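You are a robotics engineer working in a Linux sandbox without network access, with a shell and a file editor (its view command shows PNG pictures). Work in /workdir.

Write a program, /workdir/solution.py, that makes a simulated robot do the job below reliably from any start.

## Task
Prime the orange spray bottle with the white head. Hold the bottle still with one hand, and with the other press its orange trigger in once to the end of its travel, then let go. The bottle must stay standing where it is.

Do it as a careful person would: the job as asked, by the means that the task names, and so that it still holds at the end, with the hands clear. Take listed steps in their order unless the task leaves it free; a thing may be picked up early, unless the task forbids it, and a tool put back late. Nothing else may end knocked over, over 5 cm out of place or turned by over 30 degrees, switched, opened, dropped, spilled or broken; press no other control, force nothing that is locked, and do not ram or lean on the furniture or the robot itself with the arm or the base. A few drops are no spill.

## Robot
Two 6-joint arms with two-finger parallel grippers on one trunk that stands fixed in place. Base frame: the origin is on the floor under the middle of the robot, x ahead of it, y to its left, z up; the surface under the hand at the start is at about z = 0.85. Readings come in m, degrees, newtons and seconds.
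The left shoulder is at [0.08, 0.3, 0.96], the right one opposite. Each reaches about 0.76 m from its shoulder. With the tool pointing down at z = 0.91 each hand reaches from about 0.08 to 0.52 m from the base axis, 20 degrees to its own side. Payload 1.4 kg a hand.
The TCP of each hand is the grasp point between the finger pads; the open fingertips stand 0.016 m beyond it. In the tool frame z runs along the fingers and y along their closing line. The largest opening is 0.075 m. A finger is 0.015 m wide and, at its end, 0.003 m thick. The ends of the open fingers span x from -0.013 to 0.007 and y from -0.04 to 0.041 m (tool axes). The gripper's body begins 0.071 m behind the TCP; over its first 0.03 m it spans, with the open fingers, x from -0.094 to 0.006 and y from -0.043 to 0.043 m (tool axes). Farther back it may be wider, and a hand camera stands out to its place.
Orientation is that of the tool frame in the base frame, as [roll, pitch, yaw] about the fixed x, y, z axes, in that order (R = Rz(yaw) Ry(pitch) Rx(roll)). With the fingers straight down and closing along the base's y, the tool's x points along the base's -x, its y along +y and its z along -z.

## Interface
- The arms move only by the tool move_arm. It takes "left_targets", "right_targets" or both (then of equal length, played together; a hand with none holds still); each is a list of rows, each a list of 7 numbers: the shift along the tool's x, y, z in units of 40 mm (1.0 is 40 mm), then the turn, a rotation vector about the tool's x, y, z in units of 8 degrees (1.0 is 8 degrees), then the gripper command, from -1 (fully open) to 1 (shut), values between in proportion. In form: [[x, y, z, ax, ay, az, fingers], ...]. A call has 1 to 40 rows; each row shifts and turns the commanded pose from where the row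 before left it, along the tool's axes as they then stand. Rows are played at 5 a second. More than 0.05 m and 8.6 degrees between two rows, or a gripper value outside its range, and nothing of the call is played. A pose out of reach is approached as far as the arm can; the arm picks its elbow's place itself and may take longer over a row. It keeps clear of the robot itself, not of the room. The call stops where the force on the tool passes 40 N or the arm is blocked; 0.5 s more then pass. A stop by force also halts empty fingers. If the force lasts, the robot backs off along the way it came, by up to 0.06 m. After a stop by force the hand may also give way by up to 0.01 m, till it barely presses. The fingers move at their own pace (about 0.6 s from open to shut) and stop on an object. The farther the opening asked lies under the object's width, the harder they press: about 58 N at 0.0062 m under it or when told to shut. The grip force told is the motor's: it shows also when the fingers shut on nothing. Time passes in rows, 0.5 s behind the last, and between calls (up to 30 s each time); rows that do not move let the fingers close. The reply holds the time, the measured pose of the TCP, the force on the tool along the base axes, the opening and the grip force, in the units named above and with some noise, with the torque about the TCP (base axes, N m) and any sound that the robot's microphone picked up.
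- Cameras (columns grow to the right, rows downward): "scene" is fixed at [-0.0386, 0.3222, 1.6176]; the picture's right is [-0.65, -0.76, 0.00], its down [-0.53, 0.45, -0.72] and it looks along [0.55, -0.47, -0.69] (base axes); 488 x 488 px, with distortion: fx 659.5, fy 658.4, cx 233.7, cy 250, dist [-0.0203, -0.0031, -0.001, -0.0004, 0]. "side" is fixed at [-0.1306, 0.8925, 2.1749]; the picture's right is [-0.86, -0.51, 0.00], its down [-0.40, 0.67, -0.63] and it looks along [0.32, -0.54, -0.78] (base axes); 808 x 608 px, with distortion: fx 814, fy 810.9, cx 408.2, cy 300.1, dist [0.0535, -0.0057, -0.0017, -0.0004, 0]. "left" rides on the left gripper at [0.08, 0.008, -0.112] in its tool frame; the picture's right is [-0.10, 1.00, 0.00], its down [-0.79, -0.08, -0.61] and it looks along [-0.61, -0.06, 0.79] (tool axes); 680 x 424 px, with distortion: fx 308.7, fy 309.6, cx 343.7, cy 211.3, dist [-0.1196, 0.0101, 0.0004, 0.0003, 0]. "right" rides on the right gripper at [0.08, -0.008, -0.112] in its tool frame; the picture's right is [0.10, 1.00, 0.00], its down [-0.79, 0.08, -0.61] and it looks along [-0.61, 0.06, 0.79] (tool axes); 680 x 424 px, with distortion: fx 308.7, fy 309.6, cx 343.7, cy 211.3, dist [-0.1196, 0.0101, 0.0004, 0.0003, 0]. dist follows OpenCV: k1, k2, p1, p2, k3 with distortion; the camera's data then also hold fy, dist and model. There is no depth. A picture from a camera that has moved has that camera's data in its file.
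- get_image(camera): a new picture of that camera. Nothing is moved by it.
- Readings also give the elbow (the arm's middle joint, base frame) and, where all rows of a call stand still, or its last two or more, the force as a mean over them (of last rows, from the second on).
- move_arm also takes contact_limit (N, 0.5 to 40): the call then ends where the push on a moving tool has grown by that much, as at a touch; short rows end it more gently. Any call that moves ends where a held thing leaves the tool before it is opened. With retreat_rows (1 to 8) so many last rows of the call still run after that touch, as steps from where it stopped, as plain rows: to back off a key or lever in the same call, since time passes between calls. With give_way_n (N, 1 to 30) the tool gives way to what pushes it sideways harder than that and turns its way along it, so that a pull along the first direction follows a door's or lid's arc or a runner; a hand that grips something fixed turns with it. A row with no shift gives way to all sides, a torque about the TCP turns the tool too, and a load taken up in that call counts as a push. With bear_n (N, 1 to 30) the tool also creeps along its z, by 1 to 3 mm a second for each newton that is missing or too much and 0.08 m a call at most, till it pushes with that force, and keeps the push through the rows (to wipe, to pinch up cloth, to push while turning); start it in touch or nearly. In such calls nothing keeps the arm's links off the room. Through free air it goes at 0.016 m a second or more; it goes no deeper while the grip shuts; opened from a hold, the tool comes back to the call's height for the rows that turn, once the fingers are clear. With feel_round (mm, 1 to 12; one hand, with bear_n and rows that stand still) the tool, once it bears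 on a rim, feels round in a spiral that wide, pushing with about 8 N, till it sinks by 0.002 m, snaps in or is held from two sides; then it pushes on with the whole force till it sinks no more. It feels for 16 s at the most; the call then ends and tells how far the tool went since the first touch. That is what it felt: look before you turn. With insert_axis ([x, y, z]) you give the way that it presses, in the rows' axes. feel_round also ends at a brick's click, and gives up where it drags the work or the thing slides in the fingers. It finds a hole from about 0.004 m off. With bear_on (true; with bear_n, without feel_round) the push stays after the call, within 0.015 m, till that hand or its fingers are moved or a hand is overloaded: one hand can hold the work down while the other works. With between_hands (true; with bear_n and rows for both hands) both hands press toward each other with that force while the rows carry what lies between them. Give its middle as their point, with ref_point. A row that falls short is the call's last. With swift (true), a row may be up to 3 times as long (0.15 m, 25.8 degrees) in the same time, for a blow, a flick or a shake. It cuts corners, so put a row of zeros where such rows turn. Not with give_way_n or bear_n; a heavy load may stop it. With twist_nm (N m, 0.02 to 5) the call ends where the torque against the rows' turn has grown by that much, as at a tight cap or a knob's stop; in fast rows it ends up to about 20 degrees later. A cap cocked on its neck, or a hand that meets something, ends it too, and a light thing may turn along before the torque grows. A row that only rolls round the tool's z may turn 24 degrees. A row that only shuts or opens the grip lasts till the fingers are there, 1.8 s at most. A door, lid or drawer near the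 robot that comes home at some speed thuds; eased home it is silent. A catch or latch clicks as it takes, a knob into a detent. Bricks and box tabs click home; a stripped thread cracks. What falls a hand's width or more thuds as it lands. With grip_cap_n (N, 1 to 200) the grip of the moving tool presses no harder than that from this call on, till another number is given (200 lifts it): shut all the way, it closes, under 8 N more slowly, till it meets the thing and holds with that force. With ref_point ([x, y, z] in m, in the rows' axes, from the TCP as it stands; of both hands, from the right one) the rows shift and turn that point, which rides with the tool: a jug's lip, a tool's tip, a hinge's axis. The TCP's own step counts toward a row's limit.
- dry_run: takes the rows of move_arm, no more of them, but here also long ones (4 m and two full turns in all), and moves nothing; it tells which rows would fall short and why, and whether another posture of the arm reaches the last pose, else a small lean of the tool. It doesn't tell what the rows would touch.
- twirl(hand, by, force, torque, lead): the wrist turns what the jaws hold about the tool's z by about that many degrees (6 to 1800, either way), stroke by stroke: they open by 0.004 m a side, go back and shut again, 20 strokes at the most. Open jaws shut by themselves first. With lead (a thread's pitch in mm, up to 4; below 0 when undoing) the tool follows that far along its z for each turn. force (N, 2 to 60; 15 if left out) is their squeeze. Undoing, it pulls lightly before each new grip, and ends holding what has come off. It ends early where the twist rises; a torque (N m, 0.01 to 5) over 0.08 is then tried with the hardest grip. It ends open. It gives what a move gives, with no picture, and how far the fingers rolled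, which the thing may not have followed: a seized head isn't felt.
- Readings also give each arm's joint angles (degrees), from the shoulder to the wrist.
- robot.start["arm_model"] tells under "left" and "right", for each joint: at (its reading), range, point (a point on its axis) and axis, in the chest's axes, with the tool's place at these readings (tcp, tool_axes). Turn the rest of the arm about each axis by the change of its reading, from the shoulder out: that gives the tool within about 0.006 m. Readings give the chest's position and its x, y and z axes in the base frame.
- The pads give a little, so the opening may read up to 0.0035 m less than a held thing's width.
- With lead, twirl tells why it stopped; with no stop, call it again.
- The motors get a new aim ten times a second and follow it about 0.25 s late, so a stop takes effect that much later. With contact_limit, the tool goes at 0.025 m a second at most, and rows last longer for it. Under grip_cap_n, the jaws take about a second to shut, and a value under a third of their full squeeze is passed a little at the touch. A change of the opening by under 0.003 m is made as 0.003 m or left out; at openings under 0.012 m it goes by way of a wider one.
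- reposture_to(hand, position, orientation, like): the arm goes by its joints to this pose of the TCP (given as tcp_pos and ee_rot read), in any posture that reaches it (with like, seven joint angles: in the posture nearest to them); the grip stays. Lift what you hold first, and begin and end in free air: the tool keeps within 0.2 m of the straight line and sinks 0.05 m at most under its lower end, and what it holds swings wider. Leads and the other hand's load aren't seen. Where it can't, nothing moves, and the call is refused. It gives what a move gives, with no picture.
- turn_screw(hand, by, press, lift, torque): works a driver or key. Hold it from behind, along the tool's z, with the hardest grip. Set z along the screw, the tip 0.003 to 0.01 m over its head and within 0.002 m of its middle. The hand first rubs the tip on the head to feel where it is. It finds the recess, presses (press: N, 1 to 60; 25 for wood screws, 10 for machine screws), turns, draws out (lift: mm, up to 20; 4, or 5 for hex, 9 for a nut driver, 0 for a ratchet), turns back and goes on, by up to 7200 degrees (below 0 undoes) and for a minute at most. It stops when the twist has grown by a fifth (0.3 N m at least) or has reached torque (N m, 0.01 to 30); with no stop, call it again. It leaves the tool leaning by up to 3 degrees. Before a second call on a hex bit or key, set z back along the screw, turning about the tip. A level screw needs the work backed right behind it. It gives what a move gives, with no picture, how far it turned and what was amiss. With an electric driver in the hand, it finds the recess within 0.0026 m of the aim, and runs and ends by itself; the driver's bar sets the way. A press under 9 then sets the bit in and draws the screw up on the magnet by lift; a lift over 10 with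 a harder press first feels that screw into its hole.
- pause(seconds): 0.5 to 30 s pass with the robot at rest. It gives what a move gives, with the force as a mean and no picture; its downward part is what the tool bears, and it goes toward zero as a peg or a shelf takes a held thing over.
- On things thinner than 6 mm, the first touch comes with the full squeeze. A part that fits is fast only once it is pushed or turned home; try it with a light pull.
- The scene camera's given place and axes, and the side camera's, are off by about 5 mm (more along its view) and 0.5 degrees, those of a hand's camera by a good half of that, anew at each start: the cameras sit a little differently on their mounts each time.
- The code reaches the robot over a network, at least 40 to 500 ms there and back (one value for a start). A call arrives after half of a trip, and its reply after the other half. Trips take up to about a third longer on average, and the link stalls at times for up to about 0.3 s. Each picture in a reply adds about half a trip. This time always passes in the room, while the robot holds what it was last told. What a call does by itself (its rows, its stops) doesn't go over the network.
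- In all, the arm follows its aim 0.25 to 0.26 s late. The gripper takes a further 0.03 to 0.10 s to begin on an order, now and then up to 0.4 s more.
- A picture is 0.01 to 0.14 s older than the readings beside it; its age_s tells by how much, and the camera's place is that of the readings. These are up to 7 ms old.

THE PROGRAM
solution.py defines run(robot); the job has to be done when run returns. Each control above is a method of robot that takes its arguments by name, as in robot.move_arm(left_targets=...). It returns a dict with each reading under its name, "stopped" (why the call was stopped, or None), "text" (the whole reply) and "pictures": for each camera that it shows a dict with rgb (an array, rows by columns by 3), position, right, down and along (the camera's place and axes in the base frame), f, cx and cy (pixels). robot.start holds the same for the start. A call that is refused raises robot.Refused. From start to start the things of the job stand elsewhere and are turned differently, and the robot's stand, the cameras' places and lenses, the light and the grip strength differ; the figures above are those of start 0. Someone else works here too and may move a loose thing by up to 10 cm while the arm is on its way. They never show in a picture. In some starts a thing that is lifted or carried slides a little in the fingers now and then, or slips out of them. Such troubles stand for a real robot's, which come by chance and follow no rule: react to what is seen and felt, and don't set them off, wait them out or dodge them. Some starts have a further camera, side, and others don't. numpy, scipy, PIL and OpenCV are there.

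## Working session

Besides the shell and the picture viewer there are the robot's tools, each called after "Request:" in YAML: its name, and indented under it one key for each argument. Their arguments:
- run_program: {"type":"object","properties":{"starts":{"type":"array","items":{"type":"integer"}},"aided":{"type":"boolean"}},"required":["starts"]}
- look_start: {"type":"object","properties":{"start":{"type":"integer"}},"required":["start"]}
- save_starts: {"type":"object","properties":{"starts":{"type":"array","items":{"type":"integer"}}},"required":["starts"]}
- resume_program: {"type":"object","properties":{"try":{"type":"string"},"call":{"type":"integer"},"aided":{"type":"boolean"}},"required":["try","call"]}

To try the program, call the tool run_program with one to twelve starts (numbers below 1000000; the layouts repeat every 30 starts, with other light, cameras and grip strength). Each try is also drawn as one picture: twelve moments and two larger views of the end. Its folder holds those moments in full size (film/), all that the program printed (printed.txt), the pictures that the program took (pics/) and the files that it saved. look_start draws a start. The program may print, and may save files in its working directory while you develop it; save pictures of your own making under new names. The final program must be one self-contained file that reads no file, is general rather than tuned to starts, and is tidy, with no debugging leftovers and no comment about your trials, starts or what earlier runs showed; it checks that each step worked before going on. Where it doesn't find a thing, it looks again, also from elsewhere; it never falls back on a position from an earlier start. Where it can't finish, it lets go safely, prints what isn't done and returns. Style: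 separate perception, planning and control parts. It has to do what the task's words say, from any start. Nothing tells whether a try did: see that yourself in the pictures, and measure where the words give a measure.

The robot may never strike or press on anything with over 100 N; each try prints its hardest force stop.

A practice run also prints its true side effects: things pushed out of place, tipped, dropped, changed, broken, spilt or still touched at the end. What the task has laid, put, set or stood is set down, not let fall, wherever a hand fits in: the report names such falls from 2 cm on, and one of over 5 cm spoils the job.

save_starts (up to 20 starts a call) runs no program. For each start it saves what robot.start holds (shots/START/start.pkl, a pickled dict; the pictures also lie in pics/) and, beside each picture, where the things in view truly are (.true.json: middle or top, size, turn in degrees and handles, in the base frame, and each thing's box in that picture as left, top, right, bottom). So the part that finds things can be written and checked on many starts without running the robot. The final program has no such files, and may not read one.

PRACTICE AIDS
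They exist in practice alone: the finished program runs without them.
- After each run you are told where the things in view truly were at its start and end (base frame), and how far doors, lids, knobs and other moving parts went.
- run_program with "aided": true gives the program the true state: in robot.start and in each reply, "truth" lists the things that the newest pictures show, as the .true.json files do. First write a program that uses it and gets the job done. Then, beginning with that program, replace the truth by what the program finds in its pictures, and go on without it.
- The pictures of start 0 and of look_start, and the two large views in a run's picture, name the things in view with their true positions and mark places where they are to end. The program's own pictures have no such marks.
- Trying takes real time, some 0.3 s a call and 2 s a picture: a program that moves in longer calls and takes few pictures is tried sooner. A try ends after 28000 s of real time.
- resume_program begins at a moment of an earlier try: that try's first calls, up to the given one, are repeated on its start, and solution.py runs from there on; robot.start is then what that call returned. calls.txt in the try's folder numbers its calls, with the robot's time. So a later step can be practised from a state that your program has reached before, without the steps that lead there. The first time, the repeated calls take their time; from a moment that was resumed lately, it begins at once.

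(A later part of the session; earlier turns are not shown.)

```bash
cd /workdir/dev; wc -l p*.py; cat p1_base.py p2_shapes.py p3_models.py
```

```text
   80 p1_base.py
   91 p2_shapes.py
   65 p3_models.py
  217 p4_see.py
  282 p5_plan.py
   92 p6_control.py
  210 p7_job.py
 1037 total
"""Prime a trigger spray bottle: one hand holds its head, the other squeezes the trigger.

The squeezing hand closes one finger on the trigger and the other on the back of the
collar, as a person's hand does, so that the stroke does not push the bottle over.

Parts: geometry, shapes, perception, planning, control, job.
Lengths are in metres and angles in degrees, except that shapes are written in millimetres.
"""
from dataclasses import dataclass
from functools import lru_cache
from itertools import product

import cv2
import numpy as np
from scipy.optimize import minimize
from scipy.spatial import ConvexHull, cKDTree
from scipy.spatial.transform import Rotation

MM = 1e-3
BENCH_Z = 0.85
HANDS = ("left", "right")
UP = np.array([0.0, 0.0, 1.0])


# ---------------------------------------------------------------------------- geometry

def grid(*axes):
    return np.array(list(product(*axes)), float)


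def pose(axes=np.eye(3), place=(0, 0, 0)):
    """4 x 4 pose(s) from rotation(s) and position(s)."""
    axes, place = np.asarray(axes, float), np.asarray(place, float)
    out = np.zeros(np.broadcast_shapes(axes.shape[:-2], place.shape[:-1]) + (4, 4))
    out[..., :3, :3], out[..., :3, 3], out[..., 3, 3] = axes, place, 1
    return out


def shift(x=0.0, y=0.0, z=0.0):
    return pose(place=(x, y, z))


def inverse(frame):
    return np.linalg.inv(frame)


def carry(frame, points):
    """Points given in a frame (or in each of many frames), seen from its parent."""
    return points @ np.swapaxes(frame[..., :3, :3], -1, -2) + frame[..., None, :3, 3]


def turn(vector):
    return Rotation.from_rotvec(vector, degrees=True).as_matrix()


def turn_of(axes):
    return Rotation.from_matrix(axes).as_rotvec(degrees=True)


def unit(vectors):
    return vectors / np.maximum(np.linalg.norm(vectors, axis=-1, keepdims=True), 1e-12)


def blend(a, b, share):
    """The pose that lies this share of the way from a to b."""
    axes = turn(share * turn_of(b[:3, :3] @ a[:3, :3].T)) @ a[:3, :3]
    return pose(axes, a[:3, 3] + share * (b[:3, 3] - a[:3, 3]))


def apart(a, b):
    """Distance and angle between two poses."""
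    return np.linalg.norm(a[:3, 3] - b[:3, 3]), np.linalg.norm(turn_of(a[:3, :3] @ b[:3, :3].T))


def tool_axes(heading, pitch, roll):
    """Fingers toward a heading and pitched down; at roll 0 the camera hangs below them."""
    level = np.array([[0, 0, 1], [0, 1, 0], [-1, 0, 0]])
    return turn([0, 0, heading]) @ turn([0, pitch, 0]) @ level @ turn([0, 0, roll])


# ------------------------------------------------------------------------------ shapes

ORANGE, WHITE, DARK = range(3)


def subdivide(grid, axis, step, closed=False):
    """Insert grid lines along one axis until neighbours lie within a step of each other."""
    grid = np.moveaxis(grid, axis, 0)
    ends = np.roll(grid, -1, 0) if closed else grid[1:]
    lines = []
    for a, b in zip(grid, ends):
        count = max(1, int(np.ceil(np.linalg.norm(b - a, axis=-1).max() / step)))
        lines += [a + (b - a) * i / count for i in range(count)]
    return np.moveaxis(np.array(lines if closed else lines + [grid[-1]]), 0, axis)


class Part:
    """A closed surface lofted through rings of corners (mm)."""

    def __init__(self, colour, rings, breaks=(), step=4.0):
        """breaks: the rings at which the part divides into nearly convex pieces."""
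        rings = np.array(rings, float)
        self.colour = colour
        bounds = [0, *breaks, len(rings) - 1]
        self.pieces = [np.unique(ConvexHull(rings[a:b + 1].reshape(-1, 3) * MM).equations.round(6), axis=0)
                       for a, b in zip(bounds, bounds[1:])]
        caps = [np.broadcast_to(ring.mean(0), (1,) + ring.shape) for ring in rings[[0, -1]]]
        grid = np.concatenate([caps[0], rings, caps[1]])
        grid = subdivide(subdivide(grid, 0, step), 1, step, closed=True) * MM
        beside = np.roll(grid, -1, 1)
        faces = np.cross(beside[1:] - grid[:-1], grid[1:] - beside[:-1])
        centres = (grid[1:] + grid[:-1] + beside[1:] + beside[:-1]) / 4
        faces = unit(faces * np.sign((faces * centres).sum()))
        self.skin, self.normals = centres.reshape(-1, 3), faces.reshape(-1, 3)

        def both(lengthwise, around):
            return np.vstack([lengthwise.reshape(-1, 3), around.reshape(-1, 3)])

        self.edges = both((grid[1:] + grid[:-1]) / 2, ((grid + beside) / 2)[1:-1])
        self.edge_faces = both(faces, faces[1:]), both(np.roll(faces, 1, 1), faces[:-1])
        self.points = thinned(grid.reshape(-1, 3), 0.6 * step * MM)

    def outline(self, eye):
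        """Edge points on the silhouette as seen from an eye, with their outward normals."""
        first, second = self.edge_faces
        a, b = ((first * (self.edges - eye)).sum(1), (second * (self.edges - eye)).sum(1))
        on = a * b < 0
        return self.edges[on], unit(abs(b[on, None]) * first[on] + abs(a[on, None]) * second[on])

    def hides(self, points, eye, swell):
        """Which points lie behind or inside this part, grown by swell, as seen from an eye."""
        hidden = np.zeros(len(points), bool)
        for planes in self.pieces:
            outside = planes[:, :3] @ eye + planes[:, 3] - np.reshape(swell, (-1, 1))
            rate = (points - eye) @ planes[:, :3].T + 1e-12
            crossing = -outside / rate
            enter = np.where(rate < 0, crossing, 0).max(1)
            hidden |= enter < np.where(rate > 0, crossing, 1).min(1).clip(max=1)
        return hidden


def thinned(points, cell):
    return points[np.unique(np.round(points / cell), axis=0, return_index=True)[1]]


def scattered(points, count):
    """So many of the points as far from each other as can be, the outermost first."""
    chosen, gaps = [], np.linalg.norm(points - points.mean(0), axis=1) + 1
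    for _ in range(count):
        chosen.append(points[gaps.argmax()])
        gaps = np.minimum(gaps, np.linalg.norm(points - chosen[-1], axis=1))
    return np.array(chosen)


def oval(z, long, short=None, squareness=2.0, corners=32):
    angle = np.arange(corners) * 2 * np.pi / corners
    c, s = np.cos(angle), np.sin(angle)
    reach = (abs(c) ** squareness + abs(s) ** squareness) ** (-1 / squareness)
    return np.c_[long * reach * c, (short or long) * reach * s, np.full(corners, z)]


def slice_across(x, low, high, half, bevel):
    """An upright bevelled rectangle at x."""
    side = [(half - bevel, low), (half, low + bevel), (half, high - bevel), (half - bevel, high)]
    return [(x, y, z) for y, z in side + [(-y, z) for y, z in side[::-1]]]


def rectangle(z, xs, ys):
    return [(xs[0], ys[0], z), (xs[1], ys[0], z), (xs[1], ys[1], z), (xs[0], ys[1], z)]


# The bottle's frame: origin in the middle of its foot, x toward the nozzle, z up.
TRIGGER_PIVOT = np.array([35.5, 0.0, 203.0])
TRIGGER_TRAVEL = 20.0
HEAD_WIDTH = 0.024
NECK = np.array([0.0, 0.0, 0.17])


@lru_cache(None)
def trigger_shape(angle):
    rings = np.array([rectangle(z, xs, (-6.2, 6.2)) for z, xs in
                      ((201, (31.6, 41)), (175, (40, 47.4)), (155, (39, 44.3)))])
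    return Part(ORANGE, (rings - TRIGGER_PIVOT) @ turn([0, angle, 0]).T + TRIGGER_PIVOT, (1,), step=3.0)


BOTTLE = {
    "body": Part(ORANGE, [oval(*ring) for ring in (
        (0, 37.5, 23.2, 2.8), (4, 40, 26, 2.8), (70, 40.8, 26, 2.8), (80, 40, 25.2, 2.8), (90, 36.8, 23.2, 2.65),
        (100, 31.8, 20.6, 2.5), (115, 24.3, 18.6, 2.4), (125, 19.5, 17.6), (135, 14.4), (145, 13.6), (165, 13.6))],
        (6, 7, 8)),
    "collar": Part(ORANGE, [oval(162.7, 16.5), oval(180.8, 16.5)], step=3.0),
    "stem": Part(ORANGE, [oval(179, 11), oval(195, 11)], step=3.0),
    "head": Part(WHITE, [slice_across(*cut) for cut in (
        (-39.2, 184.5, 187.7, 10.9, 1), (-35, 180.7, 204, 12.1, 1.8), (-31, 182.3, 215, 12.1, 1.8),
        (-26, 185.2, 219.6, 12.1, 1.8), (-18, 191, 222.1, 12.1, 1.8), (12, 193.5, 223.7, 12.1, 1.8),
        (43, 203, 225, 12.1, 1.8), (44.4, 204.4, 223.5, 10.6, 1))], (4,), step=3.0),
    "nozzle": Part(ORANGE, [slice_across(x, 206.3, 222, 7.7, 1) for x in (44, 59)], step=3.0),
    "trigger": trigger_shape(0.0),
}
BOTTLE_POINTS = np.vstack([part.points for part in BOTTLE.values()])
COARSE_BOTTLE = cKDTree(thinned(BOTTLE_POINTS, 0.008))


def neck_of(bottle):
    return carry(bottle, NECK[None])[0]


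def bottle_parts(angle=0.0):
    return list({**BOTTLE, "trigger": trigger_shape(angle)}.values())


# The hand, in its tool frame. A finger is a wedge with one straight edge, on the camera's side.
OPEN = 0.075
FINGER_CUTS = (  # z, x of the slanted back, y of the inner and the outer face from the pad
    (16, -4.5, 0.1, 2.9), (8, -13, 0.1, 4.2), (-12, -30, 1, 8.1), (-35, -54, 3.3, 18), (-55, -92, 3, 25), (-68, -94, 3, 25))
FINGER_EDGE = 6
PALM = [
    Part(DARK, [rectangle(z, (-94, 6), (-43, 43)) for z in (-63, -101)], step=6.0),
    Part(DARK, [oval(z, 29, corners=12) + [-44, 0, 0] for z in (-101, -190)], step=8.0),
    Part(DARK, [rectangle(z, (-20, 80), (-14, 14)) for z in (-115, -135)], step=8.0),
]
CAMERA_CASE = Part(DARK, [rectangle(z, (72, 102), (-20, 20)) for z in (-106, -138)], step=8.0)


@lru_cache(None)
def finger_shapes(opening, cuts=FINGER_CUTS, step=4.0):
    half = opening / MM / 2
    return [Part(DARK, [rectangle(z, (back, FINGER_EDGE), (side * (half + inner), side * (half + outer)))
                        for z, back, inner, outer in cuts], range(2, len(cuts) - 1), step) for side in (1, -1)]


@lru_cache(None)
def hand_tree(opening):
    return cKDTree(np.vstack([part.points for part in finger_shapes(opening) + PALM + [CAMERA_CASE]]))
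```

```bash
cd /workdir/dev; cat p4_see.py
```

```text
# -------------------------------------------------------------------------- perception

def ramp(values, none, full):
    return np.clip((values - none) / (full - none), 0, 1)


class View:
    """A picture with its camera and with the hands that may stand in its way."""

    def __init__(self, picture, mount_error=np.eye(4), hands=()):
        """hands: for each its tool pose, its opening and how far it may be from there."""
        self.camera = camera_pose(picture) @ mount_error
        self.eye = self.camera[:3, 3]
        self.focal = np.array([picture["f"], picture.get("fy", picture["f"])])
        self.centre = np.array([picture["cx"], picture["cy"]])
        self.distortion = picture.get("dist", np.zeros(5))
        self.size = np.array(picture["rgb"].shape[1::-1])
        self.hands = hands
        red, green, blue = cv2.split(cv2.GaussianBlur(picture["rgb"].astype(np.float32), (0, 0), 0.6) + 12)
        light, warmth = (red + green + blue) / 3, np.log(red / blue)
        self.tones = np.dstack([light, 1.8 * (red - green), 1.2 * (green - blue)])
        white = ramp(warmth, 0.65, 0.35) * ramp(light, 70, 115)
        self.colours = np.dstack([ramp(warmth, 0.9, 1.35), white, ramp(light, 130, 80)])

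    def project(self, points):
        local = (points - self.eye) @ self.camera[:3, :3]
        x, y = (np.clip(local[..., i] / np.maximum(local[..., 2], MM), -1.7, 1.7) for i in (0, 1))
        k1, k2, p1, p2, k3 = self.distortion
        r2 = x * x + y * y
        gain = 1 + r2 * (k1 + r2 * (k2 + r2 * k3)) + 2 * p1 * y + 2 * p2 * x
        return np.stack([x * gain + p2 * r2, y * gain + p1 * r2], -1) * self.focal + self.centre

    def pixels_per_mm(self, point):
        return self.focal[0] * MM / np.linalg.norm(point - self.eye)

    def outline(self, parts, frame, spacing):
        """Silhouette points of a thing that are in sight, a few pixels apart, with their normals and colours."""
        eye = carry(inverse(frame), self.eye[None])[0]
        found = [part.outline(eye) for part in parts]
        points, normals = (np.vstack(column) for column in zip(*found))
        owner = np.repeat(np.arange(len(parts)), [len(edge) for edge, _ in found])
        pixels = self.project(carry(frame, points))
        keep = np.unique(np.c_[owner, np.round(pixels / spacing)], axis=0, return_index=True)[1]
        keep = keep[((pixels[keep] > 4) & (pixels[keep] < self.size - 5)).all(1)]
        for number, part in enumerate(parts):
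            keep = keep[~part.hides(points[keep], eye, np.where(owner[keep] == number, -0.8, 0.4) * MM)]
        for tool, opening, doubt in self.hands:
            to_tool = inverse(tool) @ frame
            for part in finger_shapes(round(opening, 3)) + PALM[:1]:
                keep = keep[~part.hides(carry(to_tool, points[keep]), carry(to_tool, eye[None])[0], doubt)]
        colours = np.array([part.colour for part in parts])[owner[keep]]
        return carry(frame, points[keep]), normals[keep] @ frame[:3, :3].T, colours

    def find_edges(self, points, normals, colours, reach):
        """For each outline point: its normal in the picture, the pixels to the best edge along it, its weight."""
        pixels = self.project(points)
        across = unit(self.project(points + 0.1 * MM * normals) - pixels)
        steps = np.arange(-reach - 2.5, reach + 2.6, 0.5)
        lines = pixels[:, None] + across[:, None] * steps[:, None]
        along = (across[:, ::-1] * [1, -1])[:, None]
        tones = np.mean([sample(self.tones, lines + a * along) for a in (-1.5, 0, 1.5)], 0)
        contrast = np.linalg.norm(tones[:, 7:-3] - tones[:, 3:-7], axis=-1) / (tones[..., :1].mean(1) + 30)
        before, peak, after = contrast[:, :-2], contrast[:, 1:-1], contrast[:, 2:]
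        offsets = steps[6:-6] + np.clip(0.25 * (before - after) / (before - 2 * peak + after - 1e-9), -0.25, 0.25)
        inside = sample(self.colours, lines[:, 1:-11])[np.arange(len(points)), :, colours]
        merit = (peak >= np.maximum(before, after)) * peak * (0.3 + 0.7 * inside) * np.exp(-0.5 * (offsets / reach) ** 2)
        best = np.arange(len(points)), merit.argmax(1)
        return across, offsets[best], ramp(peak[best], 0.03, 0.15) * (merit[best] > 0)


def camera_pose(picture):
    axes = np.array([picture[name] for name in ("right", "down", "along")]).T
    return pose(Rotation.from_matrix(axes).as_matrix(), picture["position"])


def sample(image, pixels):
    return cv2.remap(image, pixels.astype(np.float32), None, cv2.INTER_LINEAR)


def nudged(frame, pivot, change):
    """A frame shifted (mm) and turned (degrees) about a point of its own, along the base axes."""
    centre = carry(frame, pivot[None])[0]
    return pose(turn(change[3:]), centre + change[:3] * MM) @ pose(place=-centre) @ frame


def spread(*deviations):
    """The covariance of a nudge."""
    return np.diag(np.square(deviations, dtype=float))


@dataclass
class Belief:
    frame: np.ndarray
    doubt: np.ndarray       # covariance of a nudge of the frame
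    support: float = 0.0    # share of the outline that lies on edges in the picture

    def loosened(self, mm, degrees):
        return Belief(self.frame, self.doubt + spread(*[mm] * 3, *[degrees] * 3))


def fit(view, parts, pivot, prior, reaches, change=np.zeros(6)):
    """Draw a thing's outline onto the picture's edges, searching so many pixels far in each round."""
    stiffness = firmness = np.linalg.inv(prior.doubt)
    for reach in reaches:
        frame = nudged(prior.frame, pivot, change)
        points, normals, colours = view.outline(parts, frame, 3.0)
        if len(points) < 30:
            return Belief(prior.frame, prior.doubt)
        slack = np.clip(0.6 * view.pixels_per_mm(points.mean(0)), 1, 1.5)
        across, offsets, weights = view.find_edges(points, normals, colours, reach * slack)
        pixels = view.project(points)
        slopes = np.array([((view.project(points + step) - pixels) * across).sum(1) for step in np.eye(3) * MM]).T
        slopes = np.c_[slopes, np.radians(np.cross(points - carry(frame, pivot[None]), slopes) / MM)]
        step = np.zeros(6)
        for _ in range(6):
            trust = weights / (1 + ((offsets - slopes @ step) / (reach * slack / 3)) ** 2) / 2.0 ** 2
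            firmness = stiffness + slopes.T * trust @ slopes
            step = np.linalg.solve(firmness, slopes.T * trust @ offsets - stiffness @ change)
        change = change + step
        support = np.mean(weights * (abs(offsets - slopes @ step) < slack))
    return Belief(nudged(prior.frame, pivot, change), np.linalg.inv(firmness), support)


def likeness(view, bottle, shifts):
    """For each shift of the bottle, how much more the inside of its outline has its colours than the outside."""
    scale = view.pixels_per_mm(neck_of(bottle))
    points, normals, colours = view.outline(bottle_parts(), bottle, 5 * scale)
    if len(points) < 30:
        return np.zeros(len(shifts))
    inside, outside = (sample(view.colours, view.project(points + side * 3 * MM * normals + shifts[:, None]))
                       [:, np.arange(len(points)), colours] for side in (-1, 1))
    weights = ramp(points[:, 2] - bottle[2, 3], -0.05, 0.16)
    return (inside - 0.8 * outside) @ weights / weights.sum()


def head_spots(view, count=6):
    """Places on the bench over which something small and white stands above something orange."""
    xs, ys = np.arange(0.3, 0.8, 0.005), np.arange(-0.45, 0.45, 0.005)
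    feet = grid(xs, ys, [BENCH_Z]).reshape(len(xs), len(ys), 3)
    scale = view.pixels_per_mm(feet.mean((0, 1)) + NECK)
    white = cv2.GaussianBlur(view.colours[..., WHITE], (0, 0), 3 * scale)
    disc = cv2.getStructuringElement(cv2.MORPH_ELLIPSE, (int(60 * scale) | 1,) * 2)
    small = cv2.morphologyEx(white, cv2.MORPH_TOPHAT, disc)
    orange = np.mean([sample(view.colours[..., ORANGE].copy(), view.project(feet + z * UP))
                      for z in np.arange(0.09, 0.17, 0.01)], 0)
    score = cv2.GaussianBlur(sample(small, view.project(feet + 0.21 * UP)) * (0.2 + orange), (0, 0), 1.5)
    peaks = (score == cv2.dilate(score, np.ones((9, 9)))) & (score > 0.05)
    return feet[peaks][np.argsort(-score[peaks])[:count]]


def search(view, guesses, shifts, doubt, reaches):
    """The best fit of the bottle among some guesses at its pose, each shifted about; None if it isn't there."""
    scores = [likeness(view, guess, shifts) for guess in guesses]
    found = []
    for i in np.argsort([-score.max() for score in scores])[:3]:
        start = Belief(pose(place=shifts[scores[i].argmax()]) @ guesses[i], doubt)
        found.append(fit(view, bottle_parts(), NECK, start, reaches))
    found = [belief for belief in found if convincing(view, belief)]
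    return max(found, key=lambda belief: belief.support, default=None)


def convincing(view, belief):
    return belief.support > 0.5 and belief.support + likeness(view, belief.frame, np.zeros((1, 3)))[0] > 1.1


def search_bench(view):
    """Seek the bottle all over the bench in a picture from a fixed camera."""
    guesses = [pose(turn([0, 0, heading]), foot) for foot, heading in product(head_spots(view), range(0, 360, 12))]
    shifts = grid(*[range(-24, 25, 4)] * 2, [0]) * MM
    return search(view, guesses, shifts, spread(8, 8, 0.5, 0.5, 0.5, 10), (4, 3, 2, 2))


def search_near(view, guess, places=((0, 0, 0),), headings=(-8, 0, 8), step=4):
    """Seek the bottle around a guess in a picture from a hand, whose own place is known only roughly."""
    sight = unit(neck_of(guess) - view.eye)
    across = unit(np.cross(sight, view.camera[:3, 1]))
    shifts = grid(*[range(-44, 45, step)] * 2, range(-36, 37, 18)) * MM @ [across, np.cross(sight, across), sight]
    guesses = [nudged(guess, NECK, np.r_[place, 0, 0, heading]) for place, heading in product(places, headings)]
    return search(view, guesses, shifts, spread(12, 12, 12, 4, 4, 7), (12, 10, 6, 4, 3, 2, 2))


def search_wide(view, guess):
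    """Seek a bottle that has been moved and turned, in a picture from a hand."""
    return search_near(view, guess, grid(*[(-75, 0, 75)] * 2, [0]), range(0, 360, 24), 6)


def track(view, prior):
    """Follow the bottle from where it was last seen; None if it has gone from there."""
    belief = fit(view, bottle_parts(), NECK, prior, (10, 6, 4, 2, 2))
    if belief.support > 0.65:
        return belief
    belief = search_near(view, prior.frame)
    return belief if belief and np.linalg.norm(neck_of(belief.frame) - neck_of(prior.frame)) < 0.02 else None


def trigger_angle(view, bottle):
    """How far the trigger is seen to be pressed in."""
    angles = np.arange(0.0, TRIGGER_TRAVEL + 1, 2)
    scores = []
    for angle in angles:
        points, normals, colours = view.outline(bottle_parts(angle), bottle, 2.0)
        local = carry(inverse(bottle), points)
        blade = (local[:, 0] > 0.019) & (local[:, 2] > 0.145) & (local[:, 2] < 0.19)
        if blade.sum() < 10:
            return None
        _, offsets, weights = view.find_edges(points[blade], normals[blade], colours[blade], 4)
        scores.append(np.mean(weights / (1 + (offsets / 1.5) ** 2)))
    return angles[np.argmax(scores)]


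def mount_error(picture, tool, opening):
    """How a hand camera truly sits against its given place, from where it sees its own fingers."""
    view = View(picture)
    pivot = carry(inverse(tool), view.eye[None])[0]
    tips = finger_shapes(round(opening, 3), FINGER_CUTS[:4], 2.0)
    seen = fit(view, tips, pivot, Belief(tool, spread(3, 3, 3, 0.3, 0.3, 0.3)), (16, 12, 8, 4, 2, 2))
    return inverse(view.camera) @ tool @ inverse(seen.frame) @ view.camera if seen.support > 0.55 else None
```

```bash
cd /workdir/dev; cat p5_plan.py
```

```text
# ---------------------------------------------------------------------------- planning

class Arm:
    """Kinematics and rough bulk of one arm: a turning base, three pitch joints, wrist yaw and roll."""

    JOINTS = [0, 1, 3, 4, 5, 6]
    LINK_RADIUS, HAND_RADIUS = 0.045, 0.004
    HAND_POINTS = scattered(hand_tree(OPEN).data, 100)

    def __init__(self, start, hand):
        model = start["arm_model"][hand]
        chest = pose(np.array(start["chest axes"]).T, start["chest position"])
        at = np.array(model["at"])[self.JOINTS]
        base, shoulder, elbow, bend, on_yaw, on_roll = carry(chest, np.array(model["point"])[self.JOINTS])
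        axes = np.array(model["axis"])[self.JOINTS] @ chest[:3, :3].T
        tool = chest @ pose(np.array(model["tool_axes"]).T, model["tcp"])
        wrist = on_roll + axes[5] * (axes[5] @ (on_yaw - on_roll))
        self.limits = np.array(model["range"])[self.JOINTS]
        self.base = np.r_[base[:2], shoulder[2]]
        self.offset = np.linalg.norm(shoulder - self.base)
        self.lengths = np.linalg.norm([elbow - shoulder, bend - elbow, wrist - bend], axis=1)
        self.wrist = carry(inverse(tool), wrist[None])[0] * [1, 0, 1]
        self.signs, self.zero = np.ones(6), np.zeros(6)
        self.signs[[0, 4, 5]] = np.sign([axes[0, 2], axes[4] @ np.cross(wrist - bend, axes[3]), axes[5] @ tool[:3, 2]])
        self.zero = at - self.joints(tool)[0]

    def joints(self, tools):
        """Joint angles for tool poses, and the degrees that remain to the nearest limit of each pose."""
        axes = tools[..., :3, :3]
        x, z = axes[..., 0], axes[..., 2]
        wrist = tools[..., :3, 3] + axes @ self.wrist - self.base
        swing = np.arctan2(wrist[..., 1], wrist[..., 0])
        out = np.stack([np.cos(swing), np.sin(swing), 0 * swing], -1)
        lean = np.arctan2((z * out).sum(-1), z[..., 2]) % (2 * np.pi)
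        yaw = np.arcsin((z * np.cross(UP, out)).sum(-1).clip(-1, 1))
        upper, fore, last = self.lengths
        far = np.hypot(wrist[..., 0], wrist[..., 1]) - self.offset - last * np.sin(lean)
        high = wrist[..., 2] - last * np.cos(lean)
        span = np.hypot(far, high)
        elbow = np.arccos(((span ** 2 - upper ** 2 - fore ** 2) / (2 * upper * fore)).clip(-1, 1))
        shoulder = np.arctan2(far, high) - np.arctan2(fore * np.sin(elbow), upper + fore * np.cos(elbow))
        unrolled = out * np.cos(lean)[..., None] - UP * np.sin(lean)[..., None]
        roll = np.arctan2((np.cross(unrolled, x) * z).sum(-1), (unrolled * x).sum(-1))
        q = np.degrees(np.stack([swing, shoulder, elbow, lean - shoulder - elbow, yaw, roll], -1))
        q = q * self.signs + self.zero
        room = np.minimum(q - self.limits[:, 0], self.limits[:, 1] - q).min(-1)
        return q, np.minimum(room, (upper + fore - span) / (2 * MM))

    def posture(self, q):
        """Tool poses for joint angles, with the chain of shoulder, elbow, bend, wrist and wrist motor."""
        swing, shoulder, elbow, bend, yaw, roll = np.moveaxis(np.radians((q - self.zero) * self.signs)[..., None], -2, 0)
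        out = np.concatenate([np.cos(swing), np.sin(swing), 0 * swing], -1)
        chain = [self.base + self.offset * out]
        for length, lean in zip(self.lengths, np.cumsum([shoulder, elbow, bend], 0)):
            link = out * np.sin(lean) + UP * np.cos(lean)
            chain.append(chain[-1] + length * link)
        unrolled = out * np.cos(lean) - UP * np.sin(lean)
        z = link * np.cos(yaw) + np.cross(UP, out) * np.sin(yaw)
        x = unrolled * np.cos(roll) + np.cross(z, unrolled) * np.sin(roll)
        axes = np.stack([x, np.cross(z, x), z], -1)
        return pose(axes, chain[-1] - axes @ self.wrist), chain + [chain[-1] - 0.055 * unrolled]

    def spheres(self, q):
        """Centres and radii of spheres that cover the arm and its open hand."""
        tools, (shoulder, elbow, bend, wrist, motor) = self.posture(q)
        links = [shoulder + (elbow - shoulder) * s for s in (0.5, 0.75)]
        links += [elbow + (bend - elbow) * s for s in np.linspace(0, 1, 6)] + [wrist, motor]
        centres = np.concatenate([np.stack(links, -2), carry(tools, self.HAND_POINTS)], -2)
        return centres, np.r_[[self.LINK_RADIUS] * len(links), [self.HAND_RADIUS] * len(self.HAND_POINTS)]

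    def clearances(self, q, bottle, other):
        """Room left to the bottle, the bench, the robot's own bulk, the other arm's spheres and the joints' ends."""
        centres, radii = self.spheres(q)
        to_bottle = np.full(centres.shape[:-1], FAR)
        if bottle is not None:
            to_bottle = COARSE_BOTTLE.query(carry(inverse(bottle), centres), distance_upper_bound=FAR)[0]
        to_other = np.min([cKDTree(other[0][other[1] == radius]).query(centres, distance_upper_bound=FAR)[0] - radius
                           for radius in np.unique(other[1])], 0)
        hand = centres[..., -len(self.HAND_POINTS) - 2:, :]
        to_stand = np.maximum(hand[..., 0] - self.base[0] - 0.09, hand[..., 2] - self.base[2] - 0.05)
        to_upper_arm = np.linalg.norm(hand[..., None, :] - centres[..., None, :3, :], axis=-1).min(-1) - 0.06
        to_ends = np.minimum(q - self.limits[:, 0], self.limits[:, 1] - q) * 4 * MM
        rooms = (to_bottle - radii, centres[..., 2] - radii - BENCH_Z, np.minimum(to_stand, to_upper_arm),
                 to_other - radii, to_ends)
        return np.stack([room.min(-1) for room in rooms], -1).clip(max=FAR - 2 * self.LINK_RADIUS)


FAR = 0.27
WANTED_ROOM = np.array([0.035, 0.04, 0.01, 0.04, 0.012])    # in the order of Arm.clearances
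ROOM_SCALES = np.array([0.03, 0.035, 0.015, 0.03, 0.015])


def danger(clearances):
    return np.exp((WANTED_ROOM - clearances) / ROOM_SCALES).sum(-1)


def risk(margin, scale):
    """A cost that is 1 at no margin, fades with more and bars less."""
    return np.where(margin < 0, np.inf, np.exp(-np.maximum(margin, 0) / scale))


@dataclass(eq=False)
class Grasp:
    tool: np.ndarray    # the tool's pose in the bottle's frame
    lead_in: float      # length of the straight way in, along the fingers
    cost: float

    @property
    def ready(self):
        return self.tool @ shift(z=-self.lead_in)


def beyond_finger(points):
    """How far points (x, z in tool axes) lie outside the outline of a finger's face."""
    (tip, tip_back, *_), (waist, waist_back, *_) = FINGER_CUTS[0], FINGER_CUTS[3]
    slope = unit(np.array([waist - tip, tip_back - waist_back]))
    x, z = points[..., 0] / MM, points[..., 1] / MM
    return MM * np.maximum(np.maximum(z - tip, x - FINGER_EDGE), slope[0] * (x - tip_back) + slope[1] * (z - tip))


def squeeze_grasp(axes):
    """Place a hand of this orientation with one finger before the trigger and one behind the collar."""
    def seen(parts, low=0.0, high=1.0):
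        points = np.vstack([part.points for part in parts])
        return (points[(points[:, 2] > low) & (points[:, 2] < high)] - NECK) @ axes

    ahead = np.sign(axes[0, 1])
    axes = axes * [1, ahead, 1]
    neck = seen([BOTTLE["body"], BOTTLE["collar"]], 0.146)
    rest, pressed = (seen([trigger_shape(angle)], 0.0, 0.178) for angle in (0.0, TRIGGER_TRAVEL))
    back, front = neck[:, 1].min(), rest[:, 1].max()
    bearings = [neck[neck[:, 1] < back + 3.5 * MM], rest[rest[:, 1] > front - 3.5 * MM], pressed]
    others = np.vstack([seen([BOTTLE["head"], BOTTLE["nozzle"]]), seen([BOTTLE["body"]], 0.09, 0.135)])
    others = others[(others[:, 1] < back + 4 * MM) | (others[:, 1] > pressed[:, 1].max() - 6 * MM)]
    shifts = np.array(list(product(np.arange(-30, 31, 2), np.arange(-24, 17, 2)))) * MM

    def outside(points):
        return beyond_finger(thinned(points[:, ::2], 2 * MM) - shifts[:, None]).min(1)

    margins = np.array([outside(others)] + [-outside(points) for points in bearings])
    best = np.exp(-margins / (2 * MM)).sum(0).argmin()
    place = NECK + axes @ [shifts[best, 0], (back + front) / 2, shifts[best, 1]]
    tool = pose(axes * [1, ahead, 1], place)
    skew = np.degrees(np.arccos(axes[0, 1]))
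    cost = (risk(margins[:, best].min() - 1.5 * MM, 1.5 * MM) + risk((OPEN - front + back) / 2 - 3 * MM, MM)
            + risk(lowest(tool) - 0.025, 0.008) + 0.3 * (skew / 35) ** 4)
    return Grasp(tool, 0.045, float(cost))


def lowest(tool):
    return carry(tool, Arm.HAND_POINTS)[:, 2].min()


def hold_grasp(axes, spot):
    """Put the fingertips of a hand of this orientation on a spot of the head's flanks."""
    tool = pose(axes, np.array(spot) * MM) @ shift(z=-8 * MM)
    collar = carry(inverse(tool), BOTTLE["collar"].points)
    spare = min(hand_tree(OPEN).query(carry(inverse(tool), COARSE_BOTTLE.data))[0].min(),
                beyond_finger(collar[:, ::2]).min())
    skew = np.degrees(np.arccos(min(1, abs(axes[1, 1]))))
    return Grasp(tool, 0.02, float(risk(spare - 5 * MM, 3 * MM) + 0.3 * (skew / 8) ** 2))


@lru_cache(None)
def grasp_choices():
    """All workable ways to squeeze and to hold, whatever the arms can reach."""
    leans = [(pitch, 0) for pitch in (-14, -7, 0, 7, 14)] + [(pitch, 180) for pitch in range(0, 51, 10)]
    squeezes = [squeeze_grasp(tool_axes(side * heading, pitch, roll + tilt))
                for side, heading, (pitch, roll), tilt in product((1, -1), range(80, 131, 6), leans, (-12, 0, 12))]
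    spots = [(-14, 0, 207), (2, 0, 207), (16, 0, 209), (28, 0, 212)]
    holds = [hold_grasp(turn([tilt, 0, skew]) @ tool_axes(0, pitch, roll), spot)
             for pitch, roll, spot, (tilt, skew) in product(range(0, 181, 10), (0, 180), spots, ((0, 0), (6, 0), (-6, 0), (0, 6), (0, -6)))]
    return [[grasp for grasp in grasps if np.isfinite(grasp.cost)] for grasps in (squeezes, holds)]


def grasp_costs(arm, bottle, grasps, failed):
    """Each grasp's own cost, plus that of the arm's reach and of its likeness to grasps that failed."""
    ways = np.array([[grasp.tool, grasp.ready] for grasp in grasps])
    costs = np.array([grasp.cost for grasp in grasps]) + risk(arm.joints(bottle @ ways)[1].min(1), 4.0)
    for grasp in failed:
        costs += 0.3 * risk(np.linalg.norm(turn_of(ways[:, 0, :3, :3] @ grasp.tool[:3, :3].T), axis=1), 12)
    return costs


def crowding(squeeze_tool, hold_tool):
    """The cost of the gap between the open squeezing hand and the shut holding hand."""
    points = carry(inverse(squeeze_tool) @ hold_tool, hand_tree(HEAD_WIDTH).data)
    gap = hand_tree(OPEN).query(points[np.linalg.norm(points, axis=1) < 0.17], distance_upper_bound=0.04)[0].min()
    return float(risk(gap - 6 * MM, 4 * MM))


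@dataclass
class Plan:
    squeezer: str
    holder: str
    squeeze: Grasp
    hold: Grasp

    def cost(self, arms, bottles, failed):
        parts = ((self.squeezer, self.squeeze), (self.holder, self.hold))
        alone = sum(grasp_costs(arms[name], bottles[name], [grasp], failed)[0] for name, grasp in parts)
        return alone + crowding(self.squeeze.tool, self.hold.tool)

    def arms_keep_apart(self, arms, bottles):
        spheres = [arms[name].spheres(arms[name].joints(bottles[self.squeezer] @ grasp.tool)[0])
                   for name, grasp in ((self.squeezer, self.squeeze), (self.holder, self.hold))]
        (first, first_radii), (second, second_radii) = spheres
        gaps = np.linalg.norm(first[:, None] - second, axis=-1) - first_radii[:, None] - second_radii
        return gaps[np.maximum(first_radii[:, None], second_radii) > Arm.HAND_RADIUS].min() > 0.03


def plan_grasps(arms, bottles, failed=()):
    """The safest pairing of a squeeze by one arm and a hold by the other, or None."""
    squeezes, holds = grasp_choices()
    costs = np.array([grasp_costs(arms[a], bottles[a], squeezes, failed)[:, None]
                      + grasp_costs(arms[b], bottles[b], holds, failed) for a, b in (HANDS, HANDS[::-1])])
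    best, bound = None, np.inf
    for index in np.argsort(costs, axis=None)[:4000]:
        side, i, j = np.unravel_index(index, costs.shape)
        if costs[side, i, j] >= bound - 0.005:
            break
        plan = Plan(HANDS[side], HANDS[1 - side], squeezes[i], holds[j])
        cost = costs[side, i, j] + crowding(plan.squeeze.tool, plan.hold.tool)
        if cost < bound and plan.arms_keep_apart(arms, bottles):
            best, bound = plan, cost
    return best


def plan_way(arm, bottle, grasp, other):
    """Poses in the bottle's frame that lead from a safe lookout to a grasp's straight way in, or None."""
    ways, costs = [], []
    for swing, nod, back, lift in product(range(-40, 41, 10), range(-30, 31, 10), (0.1, 0.13, 0.16), (0, 0.03)):
        axes = turn([0, 0, swing]) @ grasp.tool[:3, :3] @ turn([0, nod, 0])
        lookout = pose(axes, grasp.tool[:3, 3] + lift * UP) @ shift(z=-back)
        ways.append([blend(lookout, grasp.ready, share) for share in (0, 0.4, 0.75, 1)])
        costs.append(0.5 * (swing ** 2 + nod ** 2) / 30 ** 2 + 4 * lift)
    ways, costs = np.array(ways), np.array(costs)
    q, room = arm.joints(bottle @ ways)
    costs = costs + 3 * risk(room.min(1), 4.0)
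    usable = np.flatnonzero(np.isfinite(costs))
    if not len(usable):
        return None
    clearances = arm.clearances(q[usable], bottle, other)
    costs = costs[usable] + danger(clearances[:, 0]) + 0.2 * danger(clearances[:, 1:3]).sum(1)
    return list(ways[usable[costs.argmin()]])


def plan_rest(arm, bottle, other, spread_out):
    """Joint angles that fold the arm up, turned outward by at least so much, out of the bottle's way."""
    outward = np.sign(arm.base[1])
    headings = outward * (spread_out + np.array([0, 10, 20, 30]))
    axes = np.array([tool_axes(heading, 45, 0) for heading in headings])
    q = arm.joints(pose(axes, arm.base + turn(np.outer(headings, UP)) @ [0.31, 0, 0.13]))[0]
    return q[(danger(arm.clearances(q, bottle, other)) + 0.005 * abs(headings)).argmin()]


def plan_transit(arm, start, goal, bottle, other):
    """A smooth path of joint angles that bows away from all that is near, or None if none keeps clear."""
    def basis(count):
        share = (1 - np.cos(np.linspace(0, np.pi, count))) / 2
        return start + np.outer(share, goal - start), np.sin(np.pi * np.outer(share, orders)) / orders

    def cost(sizes):
        path = straight + bows @ sizes.reshape(-1, 6)
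        values = danger(arm.clearances(path[:, None] + np.eye(7, 6, -1), bottle, other))
        total = values[:, 0].mean() + (sizes ** 2).sum() / 100 ** 2
        slopes = (bows.T @ (values[:, 1:] - values[:, :1])).ravel() / len(path) + 2 * sizes / 100 ** 2
        return np.log(total), slopes / total

    orders = np.arange(1, 5)
    straight, bows = basis(26)
    ends = arm.clearances(np.array([start, goal]), bottle, other)
    needed = np.minimum(WANTED_ROOM, ends.min(0) - 4 * MM)
    seeds = np.random.default_rng(0).normal(0, 25, (60, len(orders), 6)) / orders[:, None]
    seeds = seeds[np.argsort(danger(arm.clearances(straight + bows @ seeds, bottle, other)).mean(1))[:4]]
    for seed in [0 * seeds[0], *seeds]:
        sizes = minimize(cost, seed.ravel(), jac=True, method="L-BFGS-B", options={"maxfun": 30, "maxls": 5}).x
        fine, fine_bows = basis(200)
        path = fine + fine_bows @ sizes.reshape(-1, 6)
        if (arm.clearances(path, bottle, other) >= needed).all():
            return path
    return None
```

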